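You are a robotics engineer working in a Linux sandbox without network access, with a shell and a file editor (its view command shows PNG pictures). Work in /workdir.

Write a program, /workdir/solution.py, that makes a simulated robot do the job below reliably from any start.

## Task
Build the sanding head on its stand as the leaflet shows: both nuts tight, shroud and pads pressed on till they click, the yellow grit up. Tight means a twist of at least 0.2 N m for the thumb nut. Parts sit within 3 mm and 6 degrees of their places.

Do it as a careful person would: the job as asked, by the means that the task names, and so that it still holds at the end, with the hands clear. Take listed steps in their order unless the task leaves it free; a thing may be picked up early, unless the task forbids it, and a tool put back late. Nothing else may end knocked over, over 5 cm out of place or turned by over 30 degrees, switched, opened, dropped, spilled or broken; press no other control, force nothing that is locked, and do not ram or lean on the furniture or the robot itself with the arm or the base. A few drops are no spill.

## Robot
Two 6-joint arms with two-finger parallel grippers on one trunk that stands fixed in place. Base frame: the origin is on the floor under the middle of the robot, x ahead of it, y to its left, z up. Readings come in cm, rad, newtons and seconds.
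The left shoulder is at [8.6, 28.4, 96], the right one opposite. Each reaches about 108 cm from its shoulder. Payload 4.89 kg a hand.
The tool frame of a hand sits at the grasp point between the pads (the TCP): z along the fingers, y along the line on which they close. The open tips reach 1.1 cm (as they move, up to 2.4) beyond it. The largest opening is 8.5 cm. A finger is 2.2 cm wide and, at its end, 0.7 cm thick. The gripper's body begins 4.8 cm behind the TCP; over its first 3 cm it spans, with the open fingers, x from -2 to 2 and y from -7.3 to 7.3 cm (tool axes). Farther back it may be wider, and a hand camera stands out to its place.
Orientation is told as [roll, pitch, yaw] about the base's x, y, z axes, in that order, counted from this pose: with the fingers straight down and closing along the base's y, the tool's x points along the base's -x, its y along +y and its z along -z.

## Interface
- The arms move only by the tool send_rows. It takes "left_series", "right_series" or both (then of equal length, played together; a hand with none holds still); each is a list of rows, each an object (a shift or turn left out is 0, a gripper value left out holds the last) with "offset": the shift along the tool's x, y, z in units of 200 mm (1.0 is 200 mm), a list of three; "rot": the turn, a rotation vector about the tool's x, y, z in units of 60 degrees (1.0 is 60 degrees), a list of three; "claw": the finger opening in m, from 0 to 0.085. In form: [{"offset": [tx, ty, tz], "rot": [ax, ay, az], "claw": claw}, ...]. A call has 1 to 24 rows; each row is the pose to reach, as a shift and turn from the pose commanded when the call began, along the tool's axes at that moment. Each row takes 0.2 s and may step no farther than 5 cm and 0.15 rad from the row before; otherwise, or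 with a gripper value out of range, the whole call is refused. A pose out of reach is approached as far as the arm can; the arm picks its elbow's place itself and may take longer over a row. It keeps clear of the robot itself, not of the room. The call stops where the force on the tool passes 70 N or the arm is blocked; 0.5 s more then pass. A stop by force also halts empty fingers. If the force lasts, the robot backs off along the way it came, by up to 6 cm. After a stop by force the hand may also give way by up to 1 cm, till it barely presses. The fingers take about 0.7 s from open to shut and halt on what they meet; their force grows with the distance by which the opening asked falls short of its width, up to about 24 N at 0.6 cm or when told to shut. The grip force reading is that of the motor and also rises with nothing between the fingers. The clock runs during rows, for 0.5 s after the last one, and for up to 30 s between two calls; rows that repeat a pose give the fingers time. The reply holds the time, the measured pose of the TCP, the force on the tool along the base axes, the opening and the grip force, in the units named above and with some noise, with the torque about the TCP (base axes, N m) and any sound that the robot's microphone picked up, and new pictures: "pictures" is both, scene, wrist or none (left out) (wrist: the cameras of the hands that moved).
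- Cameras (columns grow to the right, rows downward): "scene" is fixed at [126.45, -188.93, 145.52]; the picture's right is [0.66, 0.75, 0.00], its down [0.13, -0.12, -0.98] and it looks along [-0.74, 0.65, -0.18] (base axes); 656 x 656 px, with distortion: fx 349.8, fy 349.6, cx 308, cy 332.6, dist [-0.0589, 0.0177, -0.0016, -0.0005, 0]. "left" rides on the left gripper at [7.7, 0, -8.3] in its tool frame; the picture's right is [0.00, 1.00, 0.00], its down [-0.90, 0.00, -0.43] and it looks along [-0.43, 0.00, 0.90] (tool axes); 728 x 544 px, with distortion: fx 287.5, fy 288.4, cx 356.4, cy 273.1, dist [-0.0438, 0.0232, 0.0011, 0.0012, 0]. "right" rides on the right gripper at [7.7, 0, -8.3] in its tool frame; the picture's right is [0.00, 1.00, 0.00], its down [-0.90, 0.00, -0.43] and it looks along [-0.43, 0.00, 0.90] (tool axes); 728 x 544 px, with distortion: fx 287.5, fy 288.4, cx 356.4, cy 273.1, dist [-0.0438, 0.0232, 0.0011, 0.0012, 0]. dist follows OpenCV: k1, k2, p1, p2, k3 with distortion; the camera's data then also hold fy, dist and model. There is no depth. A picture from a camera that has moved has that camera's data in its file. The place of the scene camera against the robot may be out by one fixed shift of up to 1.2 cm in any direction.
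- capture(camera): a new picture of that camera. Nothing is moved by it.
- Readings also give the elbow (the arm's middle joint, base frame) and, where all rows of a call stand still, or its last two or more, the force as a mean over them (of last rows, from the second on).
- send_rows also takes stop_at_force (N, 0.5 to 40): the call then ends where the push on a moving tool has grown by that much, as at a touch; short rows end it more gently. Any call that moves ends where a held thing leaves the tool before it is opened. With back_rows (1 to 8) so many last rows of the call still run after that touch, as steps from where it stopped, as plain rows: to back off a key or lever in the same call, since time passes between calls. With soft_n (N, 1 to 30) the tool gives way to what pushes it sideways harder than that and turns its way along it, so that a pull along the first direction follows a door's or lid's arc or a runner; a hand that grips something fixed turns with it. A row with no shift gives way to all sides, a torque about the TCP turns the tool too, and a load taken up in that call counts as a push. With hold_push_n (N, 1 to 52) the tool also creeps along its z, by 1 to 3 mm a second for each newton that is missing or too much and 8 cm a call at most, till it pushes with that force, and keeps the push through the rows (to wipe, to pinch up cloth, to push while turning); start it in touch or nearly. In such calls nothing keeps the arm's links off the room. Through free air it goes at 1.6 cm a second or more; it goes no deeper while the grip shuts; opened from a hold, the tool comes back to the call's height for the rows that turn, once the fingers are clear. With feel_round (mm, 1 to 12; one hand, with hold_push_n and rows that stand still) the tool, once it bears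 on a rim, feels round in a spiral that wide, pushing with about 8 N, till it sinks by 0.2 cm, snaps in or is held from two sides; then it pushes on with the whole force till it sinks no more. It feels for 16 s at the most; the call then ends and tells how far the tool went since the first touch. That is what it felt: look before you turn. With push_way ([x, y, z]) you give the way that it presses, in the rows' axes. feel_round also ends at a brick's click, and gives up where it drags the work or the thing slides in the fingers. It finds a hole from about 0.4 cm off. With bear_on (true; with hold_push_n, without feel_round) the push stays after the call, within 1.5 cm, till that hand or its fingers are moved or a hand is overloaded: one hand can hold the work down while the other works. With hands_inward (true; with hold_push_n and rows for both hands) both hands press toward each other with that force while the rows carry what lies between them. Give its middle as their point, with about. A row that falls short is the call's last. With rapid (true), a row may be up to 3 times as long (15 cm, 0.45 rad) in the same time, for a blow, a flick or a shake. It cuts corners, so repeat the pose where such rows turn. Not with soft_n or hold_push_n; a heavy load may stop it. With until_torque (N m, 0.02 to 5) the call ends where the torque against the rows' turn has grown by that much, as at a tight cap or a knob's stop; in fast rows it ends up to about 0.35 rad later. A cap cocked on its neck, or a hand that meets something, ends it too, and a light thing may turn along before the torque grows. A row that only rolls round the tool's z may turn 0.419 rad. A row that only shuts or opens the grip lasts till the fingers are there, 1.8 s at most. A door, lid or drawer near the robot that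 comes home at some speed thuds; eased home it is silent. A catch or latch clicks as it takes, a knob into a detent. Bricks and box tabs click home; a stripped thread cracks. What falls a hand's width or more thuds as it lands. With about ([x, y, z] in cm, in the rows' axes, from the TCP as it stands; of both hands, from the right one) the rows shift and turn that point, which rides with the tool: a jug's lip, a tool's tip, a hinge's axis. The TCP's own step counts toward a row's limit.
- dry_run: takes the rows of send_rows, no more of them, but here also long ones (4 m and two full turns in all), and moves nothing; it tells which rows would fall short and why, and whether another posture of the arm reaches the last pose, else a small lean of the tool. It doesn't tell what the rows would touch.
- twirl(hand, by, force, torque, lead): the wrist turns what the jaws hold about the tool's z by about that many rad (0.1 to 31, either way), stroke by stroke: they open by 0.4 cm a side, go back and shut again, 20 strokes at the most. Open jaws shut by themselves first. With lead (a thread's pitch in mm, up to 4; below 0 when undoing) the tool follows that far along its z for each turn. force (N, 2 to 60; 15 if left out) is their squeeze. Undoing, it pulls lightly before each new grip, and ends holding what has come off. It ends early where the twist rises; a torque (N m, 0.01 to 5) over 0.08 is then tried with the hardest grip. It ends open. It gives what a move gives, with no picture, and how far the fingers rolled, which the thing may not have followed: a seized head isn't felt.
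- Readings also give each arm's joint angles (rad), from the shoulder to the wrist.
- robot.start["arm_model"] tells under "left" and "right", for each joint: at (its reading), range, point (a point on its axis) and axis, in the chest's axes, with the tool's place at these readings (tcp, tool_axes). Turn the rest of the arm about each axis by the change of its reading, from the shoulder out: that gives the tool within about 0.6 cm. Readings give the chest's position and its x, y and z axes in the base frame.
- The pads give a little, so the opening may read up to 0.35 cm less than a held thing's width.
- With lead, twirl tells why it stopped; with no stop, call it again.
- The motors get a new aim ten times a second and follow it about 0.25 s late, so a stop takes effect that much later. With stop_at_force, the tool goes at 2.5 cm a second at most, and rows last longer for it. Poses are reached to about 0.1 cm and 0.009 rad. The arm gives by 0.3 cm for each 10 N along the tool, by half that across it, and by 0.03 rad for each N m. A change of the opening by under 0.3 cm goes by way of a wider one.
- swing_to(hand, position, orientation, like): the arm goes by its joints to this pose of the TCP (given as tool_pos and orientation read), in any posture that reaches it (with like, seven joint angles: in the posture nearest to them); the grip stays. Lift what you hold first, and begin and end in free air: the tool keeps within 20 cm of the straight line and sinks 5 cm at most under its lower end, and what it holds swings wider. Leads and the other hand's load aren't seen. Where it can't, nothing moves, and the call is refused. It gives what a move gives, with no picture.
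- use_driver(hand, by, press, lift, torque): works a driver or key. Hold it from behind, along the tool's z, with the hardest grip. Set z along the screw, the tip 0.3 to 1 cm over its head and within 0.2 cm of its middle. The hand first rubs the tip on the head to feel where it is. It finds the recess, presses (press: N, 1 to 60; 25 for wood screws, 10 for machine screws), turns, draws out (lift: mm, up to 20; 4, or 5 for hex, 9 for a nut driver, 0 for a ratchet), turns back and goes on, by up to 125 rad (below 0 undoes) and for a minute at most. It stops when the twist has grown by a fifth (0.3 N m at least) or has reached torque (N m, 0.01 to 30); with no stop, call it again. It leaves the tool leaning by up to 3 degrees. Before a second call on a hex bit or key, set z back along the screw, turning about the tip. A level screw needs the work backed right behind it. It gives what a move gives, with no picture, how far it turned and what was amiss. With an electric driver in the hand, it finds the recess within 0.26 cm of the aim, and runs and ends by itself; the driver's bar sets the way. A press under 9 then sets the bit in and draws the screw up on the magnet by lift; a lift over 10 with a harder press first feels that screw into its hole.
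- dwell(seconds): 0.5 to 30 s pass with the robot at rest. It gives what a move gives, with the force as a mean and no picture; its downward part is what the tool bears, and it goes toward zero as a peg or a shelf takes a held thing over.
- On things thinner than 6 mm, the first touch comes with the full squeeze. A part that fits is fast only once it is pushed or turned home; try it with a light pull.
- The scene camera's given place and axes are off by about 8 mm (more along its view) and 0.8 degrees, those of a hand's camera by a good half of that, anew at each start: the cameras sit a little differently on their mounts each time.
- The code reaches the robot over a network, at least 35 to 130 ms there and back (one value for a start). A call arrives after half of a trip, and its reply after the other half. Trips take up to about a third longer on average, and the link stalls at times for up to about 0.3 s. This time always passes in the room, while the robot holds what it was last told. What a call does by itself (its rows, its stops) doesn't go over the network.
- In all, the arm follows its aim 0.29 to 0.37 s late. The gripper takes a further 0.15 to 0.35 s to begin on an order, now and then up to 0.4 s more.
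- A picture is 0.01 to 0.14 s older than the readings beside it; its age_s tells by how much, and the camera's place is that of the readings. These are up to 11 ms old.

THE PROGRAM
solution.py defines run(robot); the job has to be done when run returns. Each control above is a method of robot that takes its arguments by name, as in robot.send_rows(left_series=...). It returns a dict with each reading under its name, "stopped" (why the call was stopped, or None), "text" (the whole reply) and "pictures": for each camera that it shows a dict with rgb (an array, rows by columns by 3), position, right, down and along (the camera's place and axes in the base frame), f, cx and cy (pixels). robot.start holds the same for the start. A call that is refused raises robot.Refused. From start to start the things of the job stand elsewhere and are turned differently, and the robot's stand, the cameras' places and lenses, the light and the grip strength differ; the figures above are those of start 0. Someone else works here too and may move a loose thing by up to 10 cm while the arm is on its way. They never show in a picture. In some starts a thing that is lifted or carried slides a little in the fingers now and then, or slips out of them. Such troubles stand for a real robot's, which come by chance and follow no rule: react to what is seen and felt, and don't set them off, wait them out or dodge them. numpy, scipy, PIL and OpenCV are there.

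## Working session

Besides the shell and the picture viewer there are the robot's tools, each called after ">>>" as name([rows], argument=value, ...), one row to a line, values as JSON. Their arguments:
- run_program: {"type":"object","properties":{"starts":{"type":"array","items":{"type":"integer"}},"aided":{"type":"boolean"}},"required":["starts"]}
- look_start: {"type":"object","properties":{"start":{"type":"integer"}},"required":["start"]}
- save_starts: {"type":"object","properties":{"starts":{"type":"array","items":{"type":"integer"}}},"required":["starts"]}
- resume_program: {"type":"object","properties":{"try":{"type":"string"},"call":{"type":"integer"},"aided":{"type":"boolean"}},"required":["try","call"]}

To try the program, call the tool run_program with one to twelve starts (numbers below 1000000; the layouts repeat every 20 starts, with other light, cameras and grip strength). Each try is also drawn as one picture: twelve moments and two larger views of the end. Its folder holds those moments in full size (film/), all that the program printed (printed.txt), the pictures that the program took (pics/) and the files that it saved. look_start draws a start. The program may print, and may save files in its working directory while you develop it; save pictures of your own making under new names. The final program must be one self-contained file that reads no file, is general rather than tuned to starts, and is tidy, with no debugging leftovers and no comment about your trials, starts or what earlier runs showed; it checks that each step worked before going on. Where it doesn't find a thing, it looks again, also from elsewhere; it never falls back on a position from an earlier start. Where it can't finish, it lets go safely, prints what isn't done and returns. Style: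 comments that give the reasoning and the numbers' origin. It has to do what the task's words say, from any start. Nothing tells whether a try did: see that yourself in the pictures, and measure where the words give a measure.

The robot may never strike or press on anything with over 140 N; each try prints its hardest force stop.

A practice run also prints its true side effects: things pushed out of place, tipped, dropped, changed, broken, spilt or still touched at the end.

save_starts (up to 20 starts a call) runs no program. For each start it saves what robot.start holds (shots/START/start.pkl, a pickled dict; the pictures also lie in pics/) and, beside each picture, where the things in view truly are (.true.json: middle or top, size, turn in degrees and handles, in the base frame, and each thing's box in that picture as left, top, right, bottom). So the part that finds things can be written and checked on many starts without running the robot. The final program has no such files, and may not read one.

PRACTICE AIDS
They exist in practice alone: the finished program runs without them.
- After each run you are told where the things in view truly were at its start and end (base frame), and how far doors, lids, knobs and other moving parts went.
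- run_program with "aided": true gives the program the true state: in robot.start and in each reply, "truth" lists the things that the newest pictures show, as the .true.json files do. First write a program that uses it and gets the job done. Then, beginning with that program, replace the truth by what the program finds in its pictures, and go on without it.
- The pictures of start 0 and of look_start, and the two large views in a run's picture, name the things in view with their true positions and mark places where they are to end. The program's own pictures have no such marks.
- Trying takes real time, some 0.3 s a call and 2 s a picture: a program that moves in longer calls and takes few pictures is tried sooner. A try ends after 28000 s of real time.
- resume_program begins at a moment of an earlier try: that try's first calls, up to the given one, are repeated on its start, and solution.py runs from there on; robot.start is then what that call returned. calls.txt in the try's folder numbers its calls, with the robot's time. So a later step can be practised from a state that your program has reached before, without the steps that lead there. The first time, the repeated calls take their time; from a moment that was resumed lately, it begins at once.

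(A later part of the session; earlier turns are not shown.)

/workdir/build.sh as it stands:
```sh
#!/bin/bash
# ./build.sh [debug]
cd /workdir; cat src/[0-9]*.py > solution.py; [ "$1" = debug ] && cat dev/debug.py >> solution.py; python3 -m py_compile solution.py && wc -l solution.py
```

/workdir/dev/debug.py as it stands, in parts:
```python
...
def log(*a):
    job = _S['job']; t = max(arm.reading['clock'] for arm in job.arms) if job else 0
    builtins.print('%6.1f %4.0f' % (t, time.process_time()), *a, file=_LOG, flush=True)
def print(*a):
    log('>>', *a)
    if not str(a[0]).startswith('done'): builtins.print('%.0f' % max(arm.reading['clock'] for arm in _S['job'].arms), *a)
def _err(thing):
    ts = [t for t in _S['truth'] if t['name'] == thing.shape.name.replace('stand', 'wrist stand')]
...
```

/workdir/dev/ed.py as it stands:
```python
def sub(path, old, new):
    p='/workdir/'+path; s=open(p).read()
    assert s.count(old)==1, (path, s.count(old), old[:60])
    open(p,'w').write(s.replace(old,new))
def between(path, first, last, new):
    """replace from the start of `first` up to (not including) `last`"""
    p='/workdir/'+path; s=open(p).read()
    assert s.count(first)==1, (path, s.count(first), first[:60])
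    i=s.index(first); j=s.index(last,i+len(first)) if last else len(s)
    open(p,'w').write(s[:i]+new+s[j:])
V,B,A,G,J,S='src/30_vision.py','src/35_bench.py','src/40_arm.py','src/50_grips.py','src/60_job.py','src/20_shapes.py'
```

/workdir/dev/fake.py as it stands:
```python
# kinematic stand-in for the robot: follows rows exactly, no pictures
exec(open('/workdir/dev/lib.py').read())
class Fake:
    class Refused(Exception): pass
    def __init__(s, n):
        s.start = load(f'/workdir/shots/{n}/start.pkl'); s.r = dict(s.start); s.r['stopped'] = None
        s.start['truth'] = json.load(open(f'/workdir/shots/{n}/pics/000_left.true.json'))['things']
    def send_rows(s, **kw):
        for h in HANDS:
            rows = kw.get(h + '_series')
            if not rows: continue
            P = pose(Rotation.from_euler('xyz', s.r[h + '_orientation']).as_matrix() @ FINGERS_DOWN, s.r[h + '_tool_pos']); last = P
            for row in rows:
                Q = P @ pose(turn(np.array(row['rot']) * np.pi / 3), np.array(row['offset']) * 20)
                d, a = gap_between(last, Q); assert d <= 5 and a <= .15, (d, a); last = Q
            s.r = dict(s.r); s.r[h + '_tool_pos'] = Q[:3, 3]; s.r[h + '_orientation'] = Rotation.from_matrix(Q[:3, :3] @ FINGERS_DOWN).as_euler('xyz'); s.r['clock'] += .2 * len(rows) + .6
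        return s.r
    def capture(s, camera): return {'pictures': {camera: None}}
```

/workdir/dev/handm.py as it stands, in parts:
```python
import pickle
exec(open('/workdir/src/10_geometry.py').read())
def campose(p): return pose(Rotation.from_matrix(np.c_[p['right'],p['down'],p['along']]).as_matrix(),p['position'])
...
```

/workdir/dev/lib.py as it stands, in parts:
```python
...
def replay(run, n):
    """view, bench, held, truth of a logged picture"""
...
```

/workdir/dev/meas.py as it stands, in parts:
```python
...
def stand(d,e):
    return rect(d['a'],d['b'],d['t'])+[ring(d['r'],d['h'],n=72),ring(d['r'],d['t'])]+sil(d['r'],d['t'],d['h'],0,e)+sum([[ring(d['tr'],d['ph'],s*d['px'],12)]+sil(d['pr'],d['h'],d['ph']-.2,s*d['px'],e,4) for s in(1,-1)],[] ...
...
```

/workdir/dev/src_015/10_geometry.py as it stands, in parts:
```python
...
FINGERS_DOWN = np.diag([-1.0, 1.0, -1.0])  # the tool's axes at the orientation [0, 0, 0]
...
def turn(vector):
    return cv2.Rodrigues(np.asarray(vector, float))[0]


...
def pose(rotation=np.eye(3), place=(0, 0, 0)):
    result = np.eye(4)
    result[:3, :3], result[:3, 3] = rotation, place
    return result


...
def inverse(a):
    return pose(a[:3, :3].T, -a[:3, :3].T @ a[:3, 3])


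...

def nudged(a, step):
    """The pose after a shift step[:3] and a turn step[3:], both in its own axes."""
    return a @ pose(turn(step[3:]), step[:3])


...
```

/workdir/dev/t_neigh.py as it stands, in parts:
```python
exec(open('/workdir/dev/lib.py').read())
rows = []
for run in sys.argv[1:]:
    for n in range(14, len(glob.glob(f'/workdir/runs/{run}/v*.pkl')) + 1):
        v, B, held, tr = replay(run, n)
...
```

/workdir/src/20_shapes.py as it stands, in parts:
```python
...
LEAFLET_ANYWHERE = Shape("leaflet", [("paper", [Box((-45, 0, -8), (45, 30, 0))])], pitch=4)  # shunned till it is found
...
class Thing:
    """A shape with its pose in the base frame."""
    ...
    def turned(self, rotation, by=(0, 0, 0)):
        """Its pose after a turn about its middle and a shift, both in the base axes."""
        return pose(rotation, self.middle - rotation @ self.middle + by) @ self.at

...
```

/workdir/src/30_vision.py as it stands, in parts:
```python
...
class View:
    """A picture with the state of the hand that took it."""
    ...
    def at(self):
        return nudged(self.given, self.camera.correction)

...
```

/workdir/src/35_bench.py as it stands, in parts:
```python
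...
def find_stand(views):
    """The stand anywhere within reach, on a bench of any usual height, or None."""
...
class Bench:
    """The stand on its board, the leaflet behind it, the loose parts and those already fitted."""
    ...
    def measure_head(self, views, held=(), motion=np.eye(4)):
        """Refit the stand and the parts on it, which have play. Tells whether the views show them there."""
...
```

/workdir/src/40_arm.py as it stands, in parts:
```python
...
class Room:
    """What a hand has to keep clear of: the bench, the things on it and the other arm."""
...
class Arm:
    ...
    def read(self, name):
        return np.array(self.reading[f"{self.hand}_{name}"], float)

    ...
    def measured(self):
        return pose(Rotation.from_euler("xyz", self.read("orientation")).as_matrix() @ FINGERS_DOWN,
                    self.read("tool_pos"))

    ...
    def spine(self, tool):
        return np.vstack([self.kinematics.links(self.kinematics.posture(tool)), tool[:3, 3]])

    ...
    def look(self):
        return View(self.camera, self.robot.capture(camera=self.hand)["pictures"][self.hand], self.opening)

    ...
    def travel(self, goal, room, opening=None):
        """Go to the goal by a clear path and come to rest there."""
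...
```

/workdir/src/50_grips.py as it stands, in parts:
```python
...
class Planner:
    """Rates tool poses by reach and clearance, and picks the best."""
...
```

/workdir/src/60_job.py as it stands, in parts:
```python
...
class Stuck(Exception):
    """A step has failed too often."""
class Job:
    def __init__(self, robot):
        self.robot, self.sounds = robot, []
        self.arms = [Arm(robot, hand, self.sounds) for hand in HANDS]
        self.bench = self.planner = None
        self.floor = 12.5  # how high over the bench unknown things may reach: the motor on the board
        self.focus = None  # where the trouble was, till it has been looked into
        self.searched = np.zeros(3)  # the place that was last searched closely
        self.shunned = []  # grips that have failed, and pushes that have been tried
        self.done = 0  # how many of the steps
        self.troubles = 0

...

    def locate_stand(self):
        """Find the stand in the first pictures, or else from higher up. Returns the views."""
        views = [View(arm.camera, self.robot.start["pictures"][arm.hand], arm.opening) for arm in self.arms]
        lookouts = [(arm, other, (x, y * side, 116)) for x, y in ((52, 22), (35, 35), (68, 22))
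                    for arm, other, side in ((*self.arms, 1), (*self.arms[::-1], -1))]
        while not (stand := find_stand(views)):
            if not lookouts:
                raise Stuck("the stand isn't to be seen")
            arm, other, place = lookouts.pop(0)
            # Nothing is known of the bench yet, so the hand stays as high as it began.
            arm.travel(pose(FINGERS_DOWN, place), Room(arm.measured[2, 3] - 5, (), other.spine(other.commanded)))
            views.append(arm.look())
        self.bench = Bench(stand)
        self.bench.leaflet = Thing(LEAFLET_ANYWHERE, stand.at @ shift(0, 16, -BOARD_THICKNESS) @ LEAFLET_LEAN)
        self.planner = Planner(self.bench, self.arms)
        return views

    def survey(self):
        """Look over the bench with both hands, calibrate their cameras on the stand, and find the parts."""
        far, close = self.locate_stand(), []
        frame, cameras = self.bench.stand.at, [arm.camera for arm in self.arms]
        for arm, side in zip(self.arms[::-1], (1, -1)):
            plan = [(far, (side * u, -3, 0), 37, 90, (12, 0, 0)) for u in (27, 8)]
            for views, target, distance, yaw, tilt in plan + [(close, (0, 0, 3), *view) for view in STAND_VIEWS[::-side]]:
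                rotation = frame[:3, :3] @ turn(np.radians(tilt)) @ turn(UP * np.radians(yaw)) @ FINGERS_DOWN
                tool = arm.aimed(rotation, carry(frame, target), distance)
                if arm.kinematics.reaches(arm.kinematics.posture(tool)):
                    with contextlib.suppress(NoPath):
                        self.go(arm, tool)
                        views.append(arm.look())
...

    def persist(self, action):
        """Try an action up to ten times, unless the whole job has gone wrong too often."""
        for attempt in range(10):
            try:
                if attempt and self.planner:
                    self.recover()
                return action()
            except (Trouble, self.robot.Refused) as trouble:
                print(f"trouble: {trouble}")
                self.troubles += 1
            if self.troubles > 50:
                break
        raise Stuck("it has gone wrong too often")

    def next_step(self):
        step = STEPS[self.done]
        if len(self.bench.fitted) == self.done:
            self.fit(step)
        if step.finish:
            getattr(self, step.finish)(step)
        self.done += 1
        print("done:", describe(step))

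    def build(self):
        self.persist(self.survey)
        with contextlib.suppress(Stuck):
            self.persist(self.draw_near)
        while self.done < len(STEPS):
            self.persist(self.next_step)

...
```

>>> run_program(starts=[123,124,127,128,129,130,131], aided=true)

```text
start 123: the program ran to its end; ended at 107 s after 69 calls; force stops 0; side effects: none; picture: runs/019_start123/film.png
truly, at the start (base frame, cm): adapter plate middle [67.7, 15.6, 78.1], turned -134.0 degrees; air motor middle [58.8, 22.5, 80.6], turned 30.0 degrees; rubber buffer middle [48.7, 4.8, 75.0], turned 140.0 degrees; rubber buffer middle [89.1, -25.6, 75.1], turned -176.0 degrees; dust fan middle [86.7, -2.8, 75.8], turned -134.0 degrees; thumb nut middle [68.3, -7.5, 76.0], turned -102.0 degrees; thumb nut middle [57.1, 9.1, 76.0], turned -83.0 degrees; dust shroud middle [104.5, -6.2, 75.3], turned 133.0 degrees; backing pad middle [89.4, -14.6, 75.9], turned 136.0 degrees; abrasive pad middle [81.7, -18.7, 76.5], turned -45.0 degrees; leaflet middle [85.2, 29.4, 87.3], turned -42.0 degrees; wrist stand middle [73.2, 1.8, 77.7], turned -45.0 degrees; sanding head kit board middle [73.2, 1.8, 75.0], turned -45.0 degrees
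truly, at the end (base frame, cm): adapter plate middle [67.7, 15.6, 78.1], turned -134.0 degrees; air motor middle [58.8, 22.5, 80.6], turned 30.0 degrees; rubber buffer middle [48.7, 4.8, 75.0], turned 140.0 degrees; rubber buffer middle [89.1, -25.6, 75.1], turned -176.0 degrees; dust fan middle [86.7, -2.8, 75.8], turned -134.0 degrees; thumb nut middle [68.3, -7.5, 76.0], turned -102.0 degrees; thumb nut middle [57.1, 9.1, 76.0], turned -83.0 degrees; dust shroud middle [104.5, -6.2, 75.3], turned 133.0 degrees; backing pad middle [89.4, -14.6, 75.9], turned 136.0 degrees; abrasive pad middle [81.7, -18.7, 76.5], turned -45.0 degrees
solution.py:545: RuntimeWarning: overflow encountered in cast
  profile = sum(cv2.remap(view.smooth, (probes + k * along[:, None]).astype(np.float32), None, cv2.INTER_CUBIC,
solution.py:488: RuntimeWarning: overflow encountered in multiply
  r2 = np.minimum(x * x + y * y, 3.0)  # the lens's formula doesn't hold far outside the picture
solution.py:490: RuntimeWarning: overflow encountered in multiply
  column = self.picture["f"] * (x * gain + 2 * p1 * x * y + p2 * (r2 + 2 * x * x)) + self.picture["cx"]
solution.py:490: RuntimeWarning: invalid value encountered in add
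  column = self.picture["f"] * (x * gain + 2 * p1 * x * y + p2 * (r2 + 2 * x * x)) + self.picture["cx"]
solution.py:491: RuntimeWarning: overflow encountered in multiply
  row = self.picture["fy"] * (y * gain + p1 * (r2 + 2 * y * y) + 2 * p2 * x * y) + self.picture["cy"]
solution.py:491: RuntimeWarning: invalid value encountered in add
  row = self.picture["fy"] * (y * gain + p1 * (r2 + 2 * y * y) + 2 * p2 * x * y) + self.picture["cy"]
  return umr_sum(a, axis, dtype, out, keepdims, initial, where)
solution.py:47: RuntimeWarning: overflow encountered in matmul
  return pose(a[:3, :3].T, -a[:3, :3].T @ a[:3, 3])
solution.py:608: RuntimeWarning: invalid value encountered in matmul
  motions = [thing.turned(turn(axes @ by[3:]), axes @ by[:3]) @ inverse(thing.at)
46 trouble: the views of the stand don't agree
103 Giving up: the stand isn't to be seen. Not done: fit the adapter plate, fit the rubber buffer, fit the rubber buffer, fit the air motor, fit and tighten the thumb nut, fit and tighten the thumb nut, fit the dust fan, fit and press the dust shroud, fit and press the backing pad, fit and press the abrasive pad.
END undone 10 clock 107 cpu 9 calls 36 pics 33

start 124: the program ran to its end; ended at 910 s after 422 calls; force stops 0; side effects: none; picture: runs/019_start124/film.png
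truly, at the start (base frame, cm): adapter plate middle [50.2, -1.7, 78.0], turned -63.0 degrees; air motor middle [49.3, 18.6, 80.6], turned 45.0 degrees; rubber buffer middle [68.1, 10.3, 76.3], turned -47.0 degrees; rubber buffer middle [66.5, 19.3, 76.3], turned 75.0 degrees; dust fan middle [75.3, 8.8, 75.8], turned 73.0 degrees; thumb nut middle [43.5, 22.3, 74.8], turned -156.0 degrees; thumb nut middle [60.0, -14.1, 74.8], turned -77.0 degrees; dust shroud middle [94.6, -8.7, 76.1], turned 157.0 degrees; backing pad middle [90.0, -18.6, 75.6], turned -65.0 degrees; abrasive pad middle [74.6, -18.7, 76.5], turned -45.0 degrees; leaflet middle [86.9, 24.6, 87.3], turned -44.0 degrees; wrist stand middle [66.1, 1.8, 77.7], turned -45.0 degrees; sanding head kit board middle [66.1, 1.8, 75.0], turned -45.0 degrees
truly, at the end (base frame, cm): adapter plate middle [50.2, -1.7, 78.0], turned -63.0 degrees; air motor middle [49.3, 18.6, 80.6], turned 45.0 degrees; rubber buffer middle [68.1, 10.3, 76.3], turned -47.0 degrees; rubber buffer middle [66.5, 19.3, 76.3], turned 75.0 degrees; dust fan middle [75.3, 8.8, 75.8], turned 73.0 degrees; thumb nut middle [43.5, 22.3, 74.8], turned -156.0 degrees; thumb nut middle [60.0, -14.1, 74.8], turned -77.0 degrees; dust shroud middle [94.6, -8.7, 76.1], turned 157.0 degrees; backing pad middle [90.0, -18.6, 75.6], turned -65.0 degrees; abrasive pad middle [74.6, -18.7, 76.5], turned -45.0 degrees
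truly, parts that move: sander head turns from 0 (shut) to 70 (open) degrees: -0 at the start, -0 to -0 on the way, -0 at the end
44 trouble: the views of the stand don't agree
solution.py:517: RuntimeWarning: invalid value encountered in divide
  aside = np.linalg.norm(np.cross(ways, offset), axis=1) / np.linalg.norm(ways, axis=1)
126 trouble: the views of the stand don't agree
210 trouble: the views of the stand don't agree
297 trouble: the views of the stand don't agree
384 trouble: the views of the stand don't agree
500 trouble: the views of the stand don't agree
588 trouble: the views of the stand don't agree
675 trouble: the views of the stand don't agree
790 trouble: the views of the stand don't agree
904 trouble: the views of the stand don't agree
904 Giving up: it has gone wrong too often. Not done: fit the adapter plate, fit the rubber buffer, fit the rubber buffer, fit the air motor, fit and tighten the thumb nut, fit and tighten the thumb nut, fit the dust fan, fit and press the dust shroud, fit and press the backing pad, fit and press the abrasive pad.
END undone 10 clock 910 cpu 310 calls 226 pics 196

start 127: the program ran to its end; ended at 105 s after 69 calls; force stops 0; side effects: none; picture: runs/019_start127/film.png
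truly, at the start (base frame, cm): adapter plate middle [70.0, -0.6, 78.1], turned 128.0 degrees; air motor middle [41.0, 5.2, 80.6], turned 31.0 degrees; rubber buffer middle [54.2, -21.9, 75.1], turned -25.0 degrees; rubber buffer middle [40.4, -8.1, 75.1], turned -99.0 degrees; dust fan middle [78.8, -13.1, 75.8], turned -45.0 degrees; thumb nut middle [64.2, -31.4, 74.8], turned -24.0 degrees; thumb nut middle [80.5, -30.8, 76.0], turned -41.0 degrees; dust shroud middle [90.4, -21.4, 76.3], turned -53.0 degrees; backing pad middle [77.1, -23.3, 75.9], turned -45.0 degrees; abrasive pad middle [71.1, -29.3, 76.5], turned -45.0 degrees; wrist stand middle [62.6, -8.8, 77.7], turned -45.0 degrees; leaflet middle [83.3, 13.5, 87.3], turned -38.0 degrees; sanding head kit board middle [62.6, -8.8, 75.0], turned -45.0 degrees
truly, at the end (base frame, cm): adapter plate middle [70.0, -0.6, 78.1], turned 128.0 degrees; air motor middle [41.0, 5.2, 80.6], turned 31.0 degrees; rubber buffer middle [54.2, -21.9, 75.1], turned -25.0 degrees; dust fan middle [78.8, -13.1, 75.8], turned -45.0 degrees; thumb nut middle [64.2, -31.4, 74.8], turned -24.0 degrees; thumb nut middle [80.5, -30.8, 76.0], turned -41.0 degrees; dust shroud middle [90.4, -21.4, 76.3], turned -53.0 degrees; backing pad middle [77.1, -23.3, 75.9], turned -45.0 degrees; abrasive pad middle [71.1, -29.3, 76.5], turned -45.0 degrees; wrist stand middle [62.6, -8.8, 77.7], turned -45.0 degrees; sanding head kit board middle [62.6, -8.8, 75.0], turned -45.0 degrees
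  s = (x.conj() * x).real
solution.py:545: RuntimeWarning: overflow encountered in cast
  profile = sum(cv2.remap(view.smooth, (probes + k * along[:, None]).astype(np.float32), None, cv2.INTER_CUBIC,
solution.py:608: RuntimeWarning: overflow encountered in matmul
  motions = [thing.turned(turn(axes @ by[3:]), axes @ by[:3]) @ inverse(thing.at)
solution.py:611: RuntimeWarning: overflow encountered in matmul
  thing.at = motions[leader] @ thing.at
solution.py:611: RuntimeWarning: invalid value encountered in matmul
  thing.at = motions[leader] @ thing.at
solution.py:346: RuntimeWarning: invalid value encountered in matmul
  return pose(rotation, self.middle - rotation @ self.middle + by) @ self.at
45 trouble: the views of the stand don't agree
101 Giving up: the stand isn't to be seen. Not done: fit the adapter plate, fit the rubber buffer, fit the rubber buffer, fit the air motor, fit and tighten the thumb nut, fit and tighten the thumb nut, fit the dust fan, fit and press the dust shroud, fit and press the backing pad, fit and press the abrasive pad.
END undone 10 clock 105 cpu 9 calls 36 pics 33

start 128: the program crashed; ended at 65 s after 38 calls; force stops 0; side effects: none; picture: runs/019_start128/film.png
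truly, at the start (base frame, cm): adapter plate middle [38.9, 24.1, 76.9], turned -109.0 degrees; air motor middle [45.8, 15.1, 80.6], turned 45.0 degrees; rubber buffer middle [40.0, -1.8, 75.1], turned -46.0 degrees; rubber buffer middle [67.8, -14.4, 76.3], turned 160.0 degrees; dust fan middle [89.4, -26.2, 74.6], turned -114.0 degrees; thumb nut middle [47.9, -8.3, 74.8], turned -129.0 degrees; thumb nut middle [79.7, -27.2, 75.1], turned 147.0 degrees; dust shroud middle [90.9, -9.1, 76.0], turned -109.0 degrees; backing pad middle [78.8, -6.6, 75.9], turned 32.0 degrees; abrasive pad middle [71.1, -22.3, 76.5], turned -45.0 degrees; leaflet middle [77.0, 22.3, 87.3], turned -50.0 degrees; wrist stand middle [62.6, -1.8, 77.7], turned -45.0 degrees; sanding head kit board middle [62.6, -1.8, 75.0], turned -45.0 degrees
truly, at the end (base frame, cm): adapter plate middle [38.9, 24.1, 76.9], turned -109.0 degrees; air motor middle [45.8, 15.1, 80.6], turned 45.0 degrees; rubber buffer middle [40.0, -1.8, 75.1], turned -46.0 degrees; rubber buffer middle [67.8, -14.4, 76.3], turned 160.0 degrees; dust fan middle [89.4, -26.2, 74.6], turned -114.0 degrees; thumb nut middle [47.9, -8.3, 74.8], turned -129.0 degrees; thumb nut middle [79.7, -27.2, 75.1], turned 147.0 degrees; dust shroud middle [90.9, -9.1, 76.0], turned -109.0 degrees; backing pad middle [78.8, -6.6, 75.9], turned 32.0 degrees; abrasive pad middle [71.1, -22.3, 76.5], turned -45.0 degrees
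truly, parts that move: sander head turns from 0 (shut) to 70 (open) degrees: -0 at the start, -0 to -0 on the way, -0 at the end
runpy>", line 203, in _run_module_as_main
  File "<frozen runpy>", line 88, in _run_code
  File "solution.py", line 2220, in run
    try: _run(robot)
         ~~~~^^^^^^^
  File "solution.py", line 2155, in run
    job.build()
    ~~~~~~~~~^^
  File "solution.py", line 2131, in build
    self.persist(self.survey)
    ~~~~~~~~~~~~^^^^^^^^^^^^^
  File "solution.py", line 2112, in persist
    self.recover()
    ~~~~~~~~~~~~^^
  File "solution.py", line 2182, in g
    r = f(self, *a, **k)
  File "solution.py", line 2182, in g
    r = f(self, *a, **k)
  File "solution.py", line 2105, in recover
    self.take_stock(self.focus)
    ~~~~~~~~~~~~~~~^^^^^^^^^^^^
  File "solution.py", line 2182, in g
    r = f(self, *a, **k)
  File "solution.py", line 1687, in take_stock
    self.bench.take_stock(views)
    ~~~~~~~~~~~~~~~~~~~~~^^^^^^^
  File "solution.py", line 2182, in g
    r = f(self, *a, **k)
  File "solution.py", line 936, in take_stock
    part = self.search(shape, grid, views, levels)
  File "solution.py", line 906, in search
    fits.append(self.flattened(fit, views, others))
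                ~~~~~~~~~~~~~~^^^^^^^^^^^^^^^^^^^^
  File "solution.py", line 877, in flattened
    fit = recognise(guess, views, others, (0.5, 0.5, 0, 0, 0, 0.27), SLIDING)
  File "solution.py", line 803, in recognise
    direct = settle(guess, views, others, slack, axes)
  File "solution.py", line 796, in settle
    thing, = adjust([guess], views, slack, np.geomspace(np.clip(1.5 * guess.shape.reach, 3, 10), 2, 7), others, axes)
             ~~~~~~^^^^^^^^^^^^^^^^^^^^^^^^^^^^^^^^^^^^^^^^^^^^^^^^^^^^^^^^^^^^^^^^^^^^^^^^^^^^^^^^^^^^^^^^^^^^^^^^^^
  File "solution.py", line 586, in adjust
    edges = [(i, Edges(view, thing, [*others, *fitted[:i], *fitted[i + 1:]]))
                 ~~~~~^^^^^^^^^^^^^^^^^^^^^^^^^^^^^^^^^^^^^^^^^^^^^^^^^^^^^^
  File "solution.py", line 531, in __init__
    self.samples = samples[view.shows(carry(thing.at, samples[:, :3]), others)]
                           ~~~~~~~~~~^^^^^^^^^^^^^^^^^^^^^^^^^^^^^^^^^^^^^^^^^
  File "solution.py", line 514, in shows
    test, grow = seen & self.lookup(self.covered, pixels), 0.1
                        ~~~~~~~~~~~^^^^^^^^^^^^^^^^^^^^^^
  File "solution.py", line 502, in lookup
    return image[row, column]
           ~~~~~^^^^^^^^^^^^^
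IndexError: index -9223372036854775808 is out of bounds for axis 0 with size 544

start 129: the program ran to its end; ended at 104 s after 69 calls; force stops 0; side effects: none; picture: runs/019_start129/film.png
truly, at the start (base frame, cm): adapter plate middle [65.7, 22.0, 78.1], turned 163.0 degrees; air motor middle [51.0, 19.7, 80.6], turned -58.0 degrees; rubber buffer middle [96.2, -0.8, 75.0], turned -45.0 degrees; rubber buffer middle [63.9, -6.5, 76.3], turned 82.0 degrees; dust fan middle [75.8, 13.9, 75.8], turned -17.0 degrees; thumb nut middle [55.8, -3.7, 74.8], turned -99.0 degrees; thumb nut middle [77.6, -27.0, 74.8], turned 174.0 degrees; dust shroud middle [94.7, -21.1, 76.0], turned 135.0 degrees; backing pad middle [85.6, -8.5, 75.9], turned -132.0 degrees; abrasive pad middle [81.7, -18.7, 76.5], turned -45.0 degrees; leaflet middle [91.4, 24.8, 87.3], turned -51.0 degrees; wrist stand middle [73.2, 1.8, 77.7], turned -45.0 degrees; sanding head kit board middle [73.2, 1.8, 75.0], turned -45.0 degrees
truly, at the end (base frame, cm): adapter plate middle [65.7, 22.0, 78.1], turned 163.0 degrees; air motor middle [51.0, 19.7, 80.6], turned -58.0 degrees; rubber buffer middle [96.2, -0.8, 75.0], turned -45.0 degrees; rubber buffer middle [63.9, -6.5, 76.3], turned 82.0 degrees; dust fan middle [75.8, 13.9, 75.8], turned -17.0 degrees; thumb nut middle [55.8, -3.7, 74.8], turned -99.0 degrees; thumb nut middle [77.6, -27.0, 74.8], turned 174.0 degrees; dust shroud middle [94.7, -21.1, 76.0], turned 135.0 degrees; backing pad middle [85.6, -8.5, 75.9], turned -132.0 degrees; abrasive pad middle [81.7, -18.7, 76.5], turned -45.0 degrees
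truly, parts that move: sander head turns from 0 (shut) to 70 (open) degrees: -0 at the start, -0 to -0 on the way, -0 at the end
solution.py:545: RuntimeWarning: overflow encountered in cast
  profile = sum(cv2.remap(view.smooth, (probes + k * along[:, None]).astype(np.float32), None, cv2.INTER_CUBIC,
solution.py:488: RuntimeWarning: overflow encountered in multiply
  r2 = np.minimum(x * x + y * y, 3.0)  # the lens's formula doesn't hold far outside the picture
solution.py:490: RuntimeWarning: overflow encountered in multiply
  column = self.picture["f"] * (x * gain + 2 * p1 * x * y + p2 * (r2 + 2 * x * x)) + self.picture["cx"]
solution.py:491: RuntimeWarning: overflow encountered in multiply
  row = self.picture["fy"] * (y * gain + p1 * (r2 + 2 * y * y) + 2 * p2 * x * y) + self.picture["cy"]
  return umr_sum(a, axis, dtype, out, keepdims, initial, where)
solution.py:490: RuntimeWarning: invalid value encountered in add
  column = self.picture["f"] * (x * gain + 2 * p1 * x * y + p2 * (r2 + 2 * x * x)) + self.picture["cx"]
solution.py:491: RuntimeWarning: invalid value encountered in add
  row = self.picture["fy"] * (y * gain + p1 * (r2 + 2 * y * y) + 2 * p2 * x * y) + self.picture["cy"]
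45 trouble: the views of the stand don't agree
100 Giving up: the stand isn't to be seen. Not done: fit the adapter plate, fit the rubber buffer, fit the rubber buffer, fit the air motor, fit and tighten the thumb nut, fit and tighten the thumb nut, fit the dust fan, fit and press the dust shroud, fit and press the backing pad, fit and press the abrasive pad.
END undone 10 clock 104 cpu 9 calls 36 pics 33

start 130: the program ran to its end; ended at 245 s after 129 calls; force stops 0; side effects: none; picture: runs/019_start130/film.png
truly, at the start (base frame, cm): adapter plate middle [45.0, 19.0, 78.1], turned -130.0 degrees; air motor middle [34.1, 35.9, 76.9], turned 32.0 degrees; rubber buffer middle [65.1, -15.2, 75.1], turned -127.0 degrees; rubber buffer middle [69.0, -17.1, 75.1], turned -23.0 degrees; dust fan middle [92.6, 13.2, 74.6], turned 64.0 degrees; thumb nut middle [61.7, 30.1, 76.0], turned 88.0 degrees; thumb nut middle [63.1, 24.9, 76.0], turned -70.0 degrees; dust shroud middle [80.0, 2.6, 76.5], turned 27.0 degrees; backing pad middle [73.3, 16.5, 75.9], turned 132.0 degrees; abrasive pad middle [71.1, -8.1, 76.5], turned -45.0 degrees; leaflet middle [79.4, 37.9, 87.3], turned -40.0 degrees; wrist stand middle [62.6, 12.4, 77.7], turned -45.0 degrees; sanding head kit board middle [62.6, 12.4, 75.0], turned -45.0 degrees
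truly, at the end (base frame, cm): adapter plate middle [45.0, 19.0, 78.1], turned -130.0 degrees; air motor middle [34.1, 35.9, 76.9], turned 32.0 degrees; rubber buffer middle [65.1, -15.2, 75.1], turned -127.0 degrees; rubber buffer middle [69.0, -17.1, 75.1], turned -23.0 degrees; dust fan middle [92.6, 13.2, 74.6], turned 64.0 degrees; thumb nut middle [61.7, 30.1, 76.0], turned 88.0 degrees; thumb nut middle [63.1, 24.9, 76.0], turned -70.0 degrees; dust shroud middle [80.0, 2.6, 76.5], turned 27.0 degrees; backing pad middle [73.3, 16.5, 75.9], turned 132.0 degrees; abrasive pad middle [71.1, -8.1, 76.5], turned -45.0 degrees
truly, parts that move: sander head turns from 0 (shut) to 70 (open) degrees: -0 at the start, -0 to -0 on the way, -0 at the end
48 trouble: the views of the stand don't agree
solution.py:517: RuntimeWarning: invalid value encountered in divide
  aside = np.linalg.norm(np.cross(ways, offset), axis=1) / np.linalg.norm(ways, axis=1)
solution.py:545: RuntimeWarning: overflow encountered in cast
  profile = sum(cv2.remap(view.smooth, (probes + k * along[:, None]).astype(np.float32), None, cv2.INTER_CUBIC,
solution.py:488: RuntimeWarning: overflow encountered in multiply
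  r2 = np.minimum(x * x + y * y, 3.0)  # the lens's formula doesn't hold far outside the picture
solution.py:490: RuntimeWarning: overflow encountered in multiply
  column = self.picture["f"] * (x * gain + 2 * p1 * x * y + p2 * (r2 + 2 * x * x)) + self.picture["cx"]
solution.py:491: RuntimeWarning: overflow encountered in multiply
  row = self.picture["fy"] * (y * gain + p1 * (r2 + 2 * y * y) + 2 * p2 * x * y) + self.picture["cy"]
  return umr_sum(a, axis, dtype, out, keepdims, initial, where)
solution.py:490: RuntimeWarning: invalid value encountered in add
  column = self.picture["f"] * (x * gain + 2 * p1 * x * y + p2 * (r2 + 2 * x * x)) + self.picture["cx"]
solution.py:491: RuntimeWarning: invalid value encountered in add
  row = self.picture["fy"] * (y * gain + p1 * (r2 + 2 * y * y) + 2 * p2 * x * y) + self.picture["cy"]
solution.py:605: RuntimeWarning: invalid value encountered in multiply
  pull -= jacobian.T @ (weights * errors)
182 trouble: the views of the stand don't agree
241 Giving up: the stand isn't to be seen. Not done: fit the adapter plate, fit the rubber buffer, fit the rubber buffer, fit the air motor, fit and tighten the thumb nut, fit and tighten the thumb nut, fit the dust fan, fit and press the dust shroud, fit and press the backing pad, fit and press the abrasive pad.
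END undone 10 clock 245 cpu 66 calls 67 pics 62

start 131: the program ran to its end; ended at 105 s after 69 calls; force stops 0; side effects: none; picture: runs/019_start131/film.png
truly, at the start (base frame, cm): adapter plate middle [59.0, 15.9, 78.1], turned 45.0 degrees; air motor middle [45.4, 27.4, 79.9], turned 178.0 degrees; rubber buffer middle [70.3, -17.5, 75.1], turned 34.0 degrees; rubber buffer middle [52.8, -0.8, 75.1], turned 85.0 degrees; dust fan middle [84.3, 6.6, 75.8], turned 127.0 degrees; thumb nut middle [64.9, -9.9, 75.1], turned 176.0 degrees; thumb nut middle [73.0, 13.4, 76.0], turned -117.0 degrees; dust shroud middle [92.1, -1.6, 76.5], turned -124.0 degrees; backing pad middle [84.1, -9.2, 75.9], turned -45.0 degrees; abrasive pad middle [78.1, -15.2, 76.5], turned -45.0 degrees; leaflet middle [86.5, 25.9, 87.3], turned -46.0 degrees; wrist stand middle [69.7, 5.3, 77.7], turned -45.0 degrees
truly, at the end (base frame, cm): adapter plate middle [59.0, 15.9, 78.1], turned 45.0 degrees; air motor middle [45.4, 27.4, 79.9], turned 178.0 degrees; rubber buffer middle [70.3, -17.5, 75.1], turned 34.0 degrees; rubber buffer middle [52.8, -0.8, 75.1], turned 85.0 degrees; dust fan middle [84.3, 6.6, 75.8], turned 127.0 degrees; thumb nut middle [64.9, -9.9, 75.1], turned 176.0 degrees; thumb nut middle [73.0, 13.4, 76.0], turned -117.0 degrees; dust shroud middle [92.1, -1.6, 76.5], turned -124.0 degrees; backing pad middle [84.1, -9.2, 75.9], turned -45.0 degrees; abrasive pad middle [78.1, -15.2, 76.5], turned -45.0 degrees
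truly, parts that move: sander head turns from 0 (shut) to 70 (open) degrees: -0 at the start, -0 to -0 on the way, -0 at the end
solution.py:545: RuntimeWarning: overflow encountered in cast
  profile = sum(cv2.remap(view.smooth, (probes + k * along[:, None]).astype(np.float32), None, cv2.INTER_CUBIC,
solution.py:488: RuntimeWarning: overflow encountered in multiply
  r2 = np.minimum(x * x + y * y, 3.0)  # the lens's formula doesn't hold far outside the picture
solution.py:490: RuntimeWarning: overflow encountered in multiply
  column = self.picture["f"] * (x * gain + 2 * p1 * x * y + p2 * (r2 + 2 * x * x)) + self.picture["cx"]
solution.py:490: RuntimeWarning: invalid value encountered in add
  column = self.picture["f"] * (x * gain + 2 * p1 * x * y + p2 * (r2 + 2 * x * x)) + self.picture["cx"]
solution.py:491: RuntimeWarning: overflow encountered in multiply
  row = self.picture["fy"] * (y * gain + p1 * (r2 + 2 * y * y) + 2 * p2 * x * y) + self.picture["cy"]
solution.py:491: RuntimeWarning: invalid value encountered in add
  row = self.picture["fy"] * (y * gain + p1 * (r2 + 2 * y * y) + 2 * p2 * x * y) + self.picture["cy"]
  return umr_sum(a, axis, dtype, out, keepdims, initial, where)
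solution.py:47: RuntimeWarning: overflow encountered in matmul
  return pose(a[:3, :3].T, -a[:3, :3].T @ a[:3, 3])
solution.py:608: RuntimeWarning: invalid value encountered in matmul
  motions = [thing.turned(turn(axes @ by[3:]), axes @ by[:3]) @ inverse(thing.at)
45 trouble: the views of the stand don't agree
101 Giving up: the stand isn't to be seen. Not done: fit the adapter plate, fit the rubber buffer, fit the rubber buffer, fit the air motor, fit and tighten the thumb nut, fit and tighten the thumb nut, fit the dust fan, fit and press the dust shroud, fit and press the backing pad, fit and press the abrasive pad.
END undone 10 clock 105 cpu 9 calls 36 pics 33
```

```bash
cd /workdir && python3 - <<'E'
exec(open('/workdir/dev/ed.py').read())
sub(V, '''            motions = [thing.turned(turn(axes @ by[3:]), axes @ by[:3]) @ inverse(thing.at)
                       for thing, by in zip(fitted, step.reshape(-1, 6))]
''', '''            motions = [about(thing.middle, turn(axes @ by[3:]), axes @ by[:3]) for thing, by in zip(fitted, step.reshape(-1, 6))]
''')
sub('src/10_geometry.py', '''def nudged(a, step):''', '''def about(point, rotation, by):
    """The motion that turns about a point and then shifts."""
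    return pose(rotation, point - rotation @ point + by)


def nudged(a, step):''')
sub(S, "return pose(rotation, self.middle - rotation @ self.middle + by) @ self.at", "return about(self.middle, rotation, by) @ self.at")
E
cat dev/t_survey.py; cat > dev/t_rigid.py <<'E'
exec(open('/workdir/dev/lib.py').read())
for run, a, b in (('018_start124', 74, 99), ('017_start15', 73, 100), ('016_start4', 0, 0)):
    N = len(glob.glob(f'/workdir/runs/{run}/v*.pkl')); B0 = None; out = []
    for n in range(N - 30, N + 1):
        v, B, held, tr = replay(run, n)
        if len(B.fitted) < 7: continue
        if B0 is None: B0 = B
        for t in B.fitted[len(B0.fitted):]: B0.fitted.append(t)
        B0.loose = B.loose
        if np.linalg.norm(v.at[:2, 3] - B.stand.at[:2, 3]) > 14: continue
        ok = B0.measure_head([v], [held] if held else [])
        m = [t for t in tr if t['name'] == 'air motor']
        if m: out.append('%d%s %.2f/%.2f' % (n, '' if ok else '!', *(np.linalg.norm((X.fitted[3].middle - m[0]['centre'])[:2]) for X in (B0, B))))
    print(run, ' '.join(out))
E
python3 dev/t_rigid.py; time python3 dev/t_survey.py 019_start123 3 | tail -14
```

```text
exec(open('/workdir/dev/fake.py').read())
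import resource, faulthandler
faulthandler.enable(); faulthandler.dump_traceback_later(200, exit=True)
run, n = sys.argv[1], int(sys.argv[2])
class Rec(Fake):
    k = 0
    def capture(s, camera):
        s.k += 1; d = load(f'/workdir/runs/{run}/v{s.k:03d}.pkl'); assert d['hand'] == camera
        pic = d['pic']; pic['rgb'] = cv2.imdecode(pic['rgb'], 1); print('pic', s.k, time.process_time()); return {'pictures': {camera: pic}}
job = Job(Rec(n)); job.take_stock = lambda *a: print('would take stock')
job.survey()
print(time.process_time(), resource.getrusage(resource.RUSAGE_SELF).ru_maxrss / 1e3, 'MB')
for p in job.bench.loose: print(p.shape.name, p.quality, p.middle, np.degrees(lean(p.at)))
print([m.name for m in job.bench.missing()])
018_start124 73 0.10/0.10 74 0.13/0.09 75 0.12/0.09 76 0.08/0.12 77 0.10/0.12 78 0.12/0.12 82 0.13/0.16 83! 0.13/0.30 84! 0.13/0.30 85 0.10/0.38 86 0.11/0.38 87 0.10/0.38 88 0.12/0.38 89! 0.12/0.33 90! 0.12/0.33 91 0.11/0.36 92 0.08/0.36 93 0.12/0.36 97 0.12/0.36 98 0.14/0.34 99 0.17/0.34
017_start15 76 0.14/0.15 77 0.14/0.17 78 0.12/0.16 79 0.12/0.16 80 0.09/0.15 81 0.11/0.26 82 0.07/0.26 83 0.10/0.29 84 0.05/0.29 89 0.08/0.29 90! 0.08/0.26 91! 0.08/0.26 92 0.07/0.23 93 0.12/0.35 94 0.11/0.35 98 0.10/0.33 99 0.10/0.30 100! 0.10/0.30
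016_start4 69 0.06/0.06 70 0.06/0.07 71 0.05/0.07 72 0.07/0.07 73 0.08/0.09 74 0.06/0.16 75 0.07/0.16 79 0.04/0.11 80! 0.04/0.15 81! 0.04/0.15 82 0.05/0.07 83 0.06/0.33 84 0.08/0.33 88 0.06/0.32 89 0.08/0.38 90 0.13/0.38
pic 12 2.315158918
pic 13 2.406731842
52.40735424 439.036 MB
abrasive pad 0.6608280450309539 [ 81.669 -18.688  76.474] 0.8625121145787639
dust shroud 0.7041409477102356 [104.54   -6.206  75.249] 0.16514483100736424
rubber buffer 0.7804629015448742 [48.674  4.794 75.071] 89.78937908313353
rubber buffer 0.5103998900156596 [ 89.137 -25.567  74.99 ] 0.19609794712759562
thumb nut 0.7205911785661601 [68.302 -7.484 75.939] 0.29205805911782
thumb nut 0.7784310310716513 [57.126  9.055 75.974] 0.7898105668887513
air motor 0.5043119673971955 [58.797 22.491 80.55 ] 1.2509837035200515
adapter plate 0.5589712931922162 [67.729 15.584 77.988] 0.07801124994769866
backing pad 0.8253055763948826 [ 89.392 -14.548  75.864] 0.2855419497527164
dust fan 0.7137910705513079 [86.693 -2.799 75.827] 0.17095108357486624
[]
real	0m37.047s
user	0m52.102s
sys	0m0.427s
```

```bash
cd /workdir && python3 - <<'E'
exec(open('/workdir/dev/ed.py').read())
between(J, '''    def locate_stand(self):''', '''        self.bench = Bench(stand)
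        self.bench.leaflet = Thing(LEAFLET_ANYWHERE''', '''    def locate_stand(self):
        """Find the stand in the first pictures. If it isn't there, or on a second try, add views from higher up."""
        for arm in self.arms:
            arm.camera.correction = np.zeros(6)
        stand = None if self.bench else find_stand(self.overviews)
        while not stand:
            if not self.lookouts:
                raise Stuck("the stand isn't to be seen")
            arm, other, place = self.lookouts.pop(0)
            # Nothing is known of the bench yet, so the hand stays as high as it is.
            arm.travel(pose(FINGERS_DOWN, place), Room(arm.measured[2, 3] - 5, (), other.spine(other.commanded)))
            self.overviews.append(arm.look())
            stand = find_stand(self.overviews)
''')
sub(J, '''        self.planner = Planner(self.bench, self.arms)
        return views
''', '''        self.planner = Planner(self.bench, self.arms)
''')
sub(J, '''        far, close = self.locate_stand(), []
''', '''        self.locate_stand()
        far, close = list(self.overviews), []
''')
sub(J, '''        self.bench = self.planner = None
''', '''        self.overviews = [View(arm.camera, robot.start["pictures"][arm.hand], arm.opening) for arm in self.arms]
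        self.lookouts = [(arm, other, (x, y * side, 116)) for x, y in ((52, 22), (35, 35), (68, 22))
                         for arm, other, side in ((*self.arms, 1), (*self.arms[::-1], -1))]
        self.bench = self.planner = None
''')
between(J, '''    def persist(self, action):''', '''    def next_step(self):''', '''    def persist(self, action, remedy):
        """Try an action up to ten times, unless the whole job has gone wrong too often."""
        for attempt in range(10):
            try:
                if attempt:
                    remedy()
                return action()
            # The last two are what a fit ends in when a picture has led it far astray.
            except (Trouble, self.robot.Refused, ValueError, IndexError) as trouble:
                print(f"trouble: {trouble}")
                self.troubles += 1
            if self.troubles > 50:
                break
        raise Stuck("it has gone wrong too often")

''')
sub(J, "self.persist(self.survey)", "self.persist(self.survey, self.withdraw)")
sub(J, "self.persist(self.draw_near)", "self.persist(self.draw_near, self.recover)")
sub(J, "self.persist(self.next_step)", "self.persist(self.next_step, self.recover)")
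sub('dev/debug.py', '''def print(*a):
''', '''def print(*a):
    import sys
    if isinstance(sys.exc_info()[1], (ValueError, IndexError)): log(traceback.format_exc()); builtins.print('BUG!')
''')
E
./build.sh debug; python3 dev/t_survey.py 019_start123 3 | tail -3
```

```text
2233 solution.py
backing pad 0.8253055763948826 [ 89.392 -14.548  75.864] 0.2855419497527164
dust fan 0.7137910705513079 [86.693 -2.799 75.827] 0.17095108357486624
[]
```

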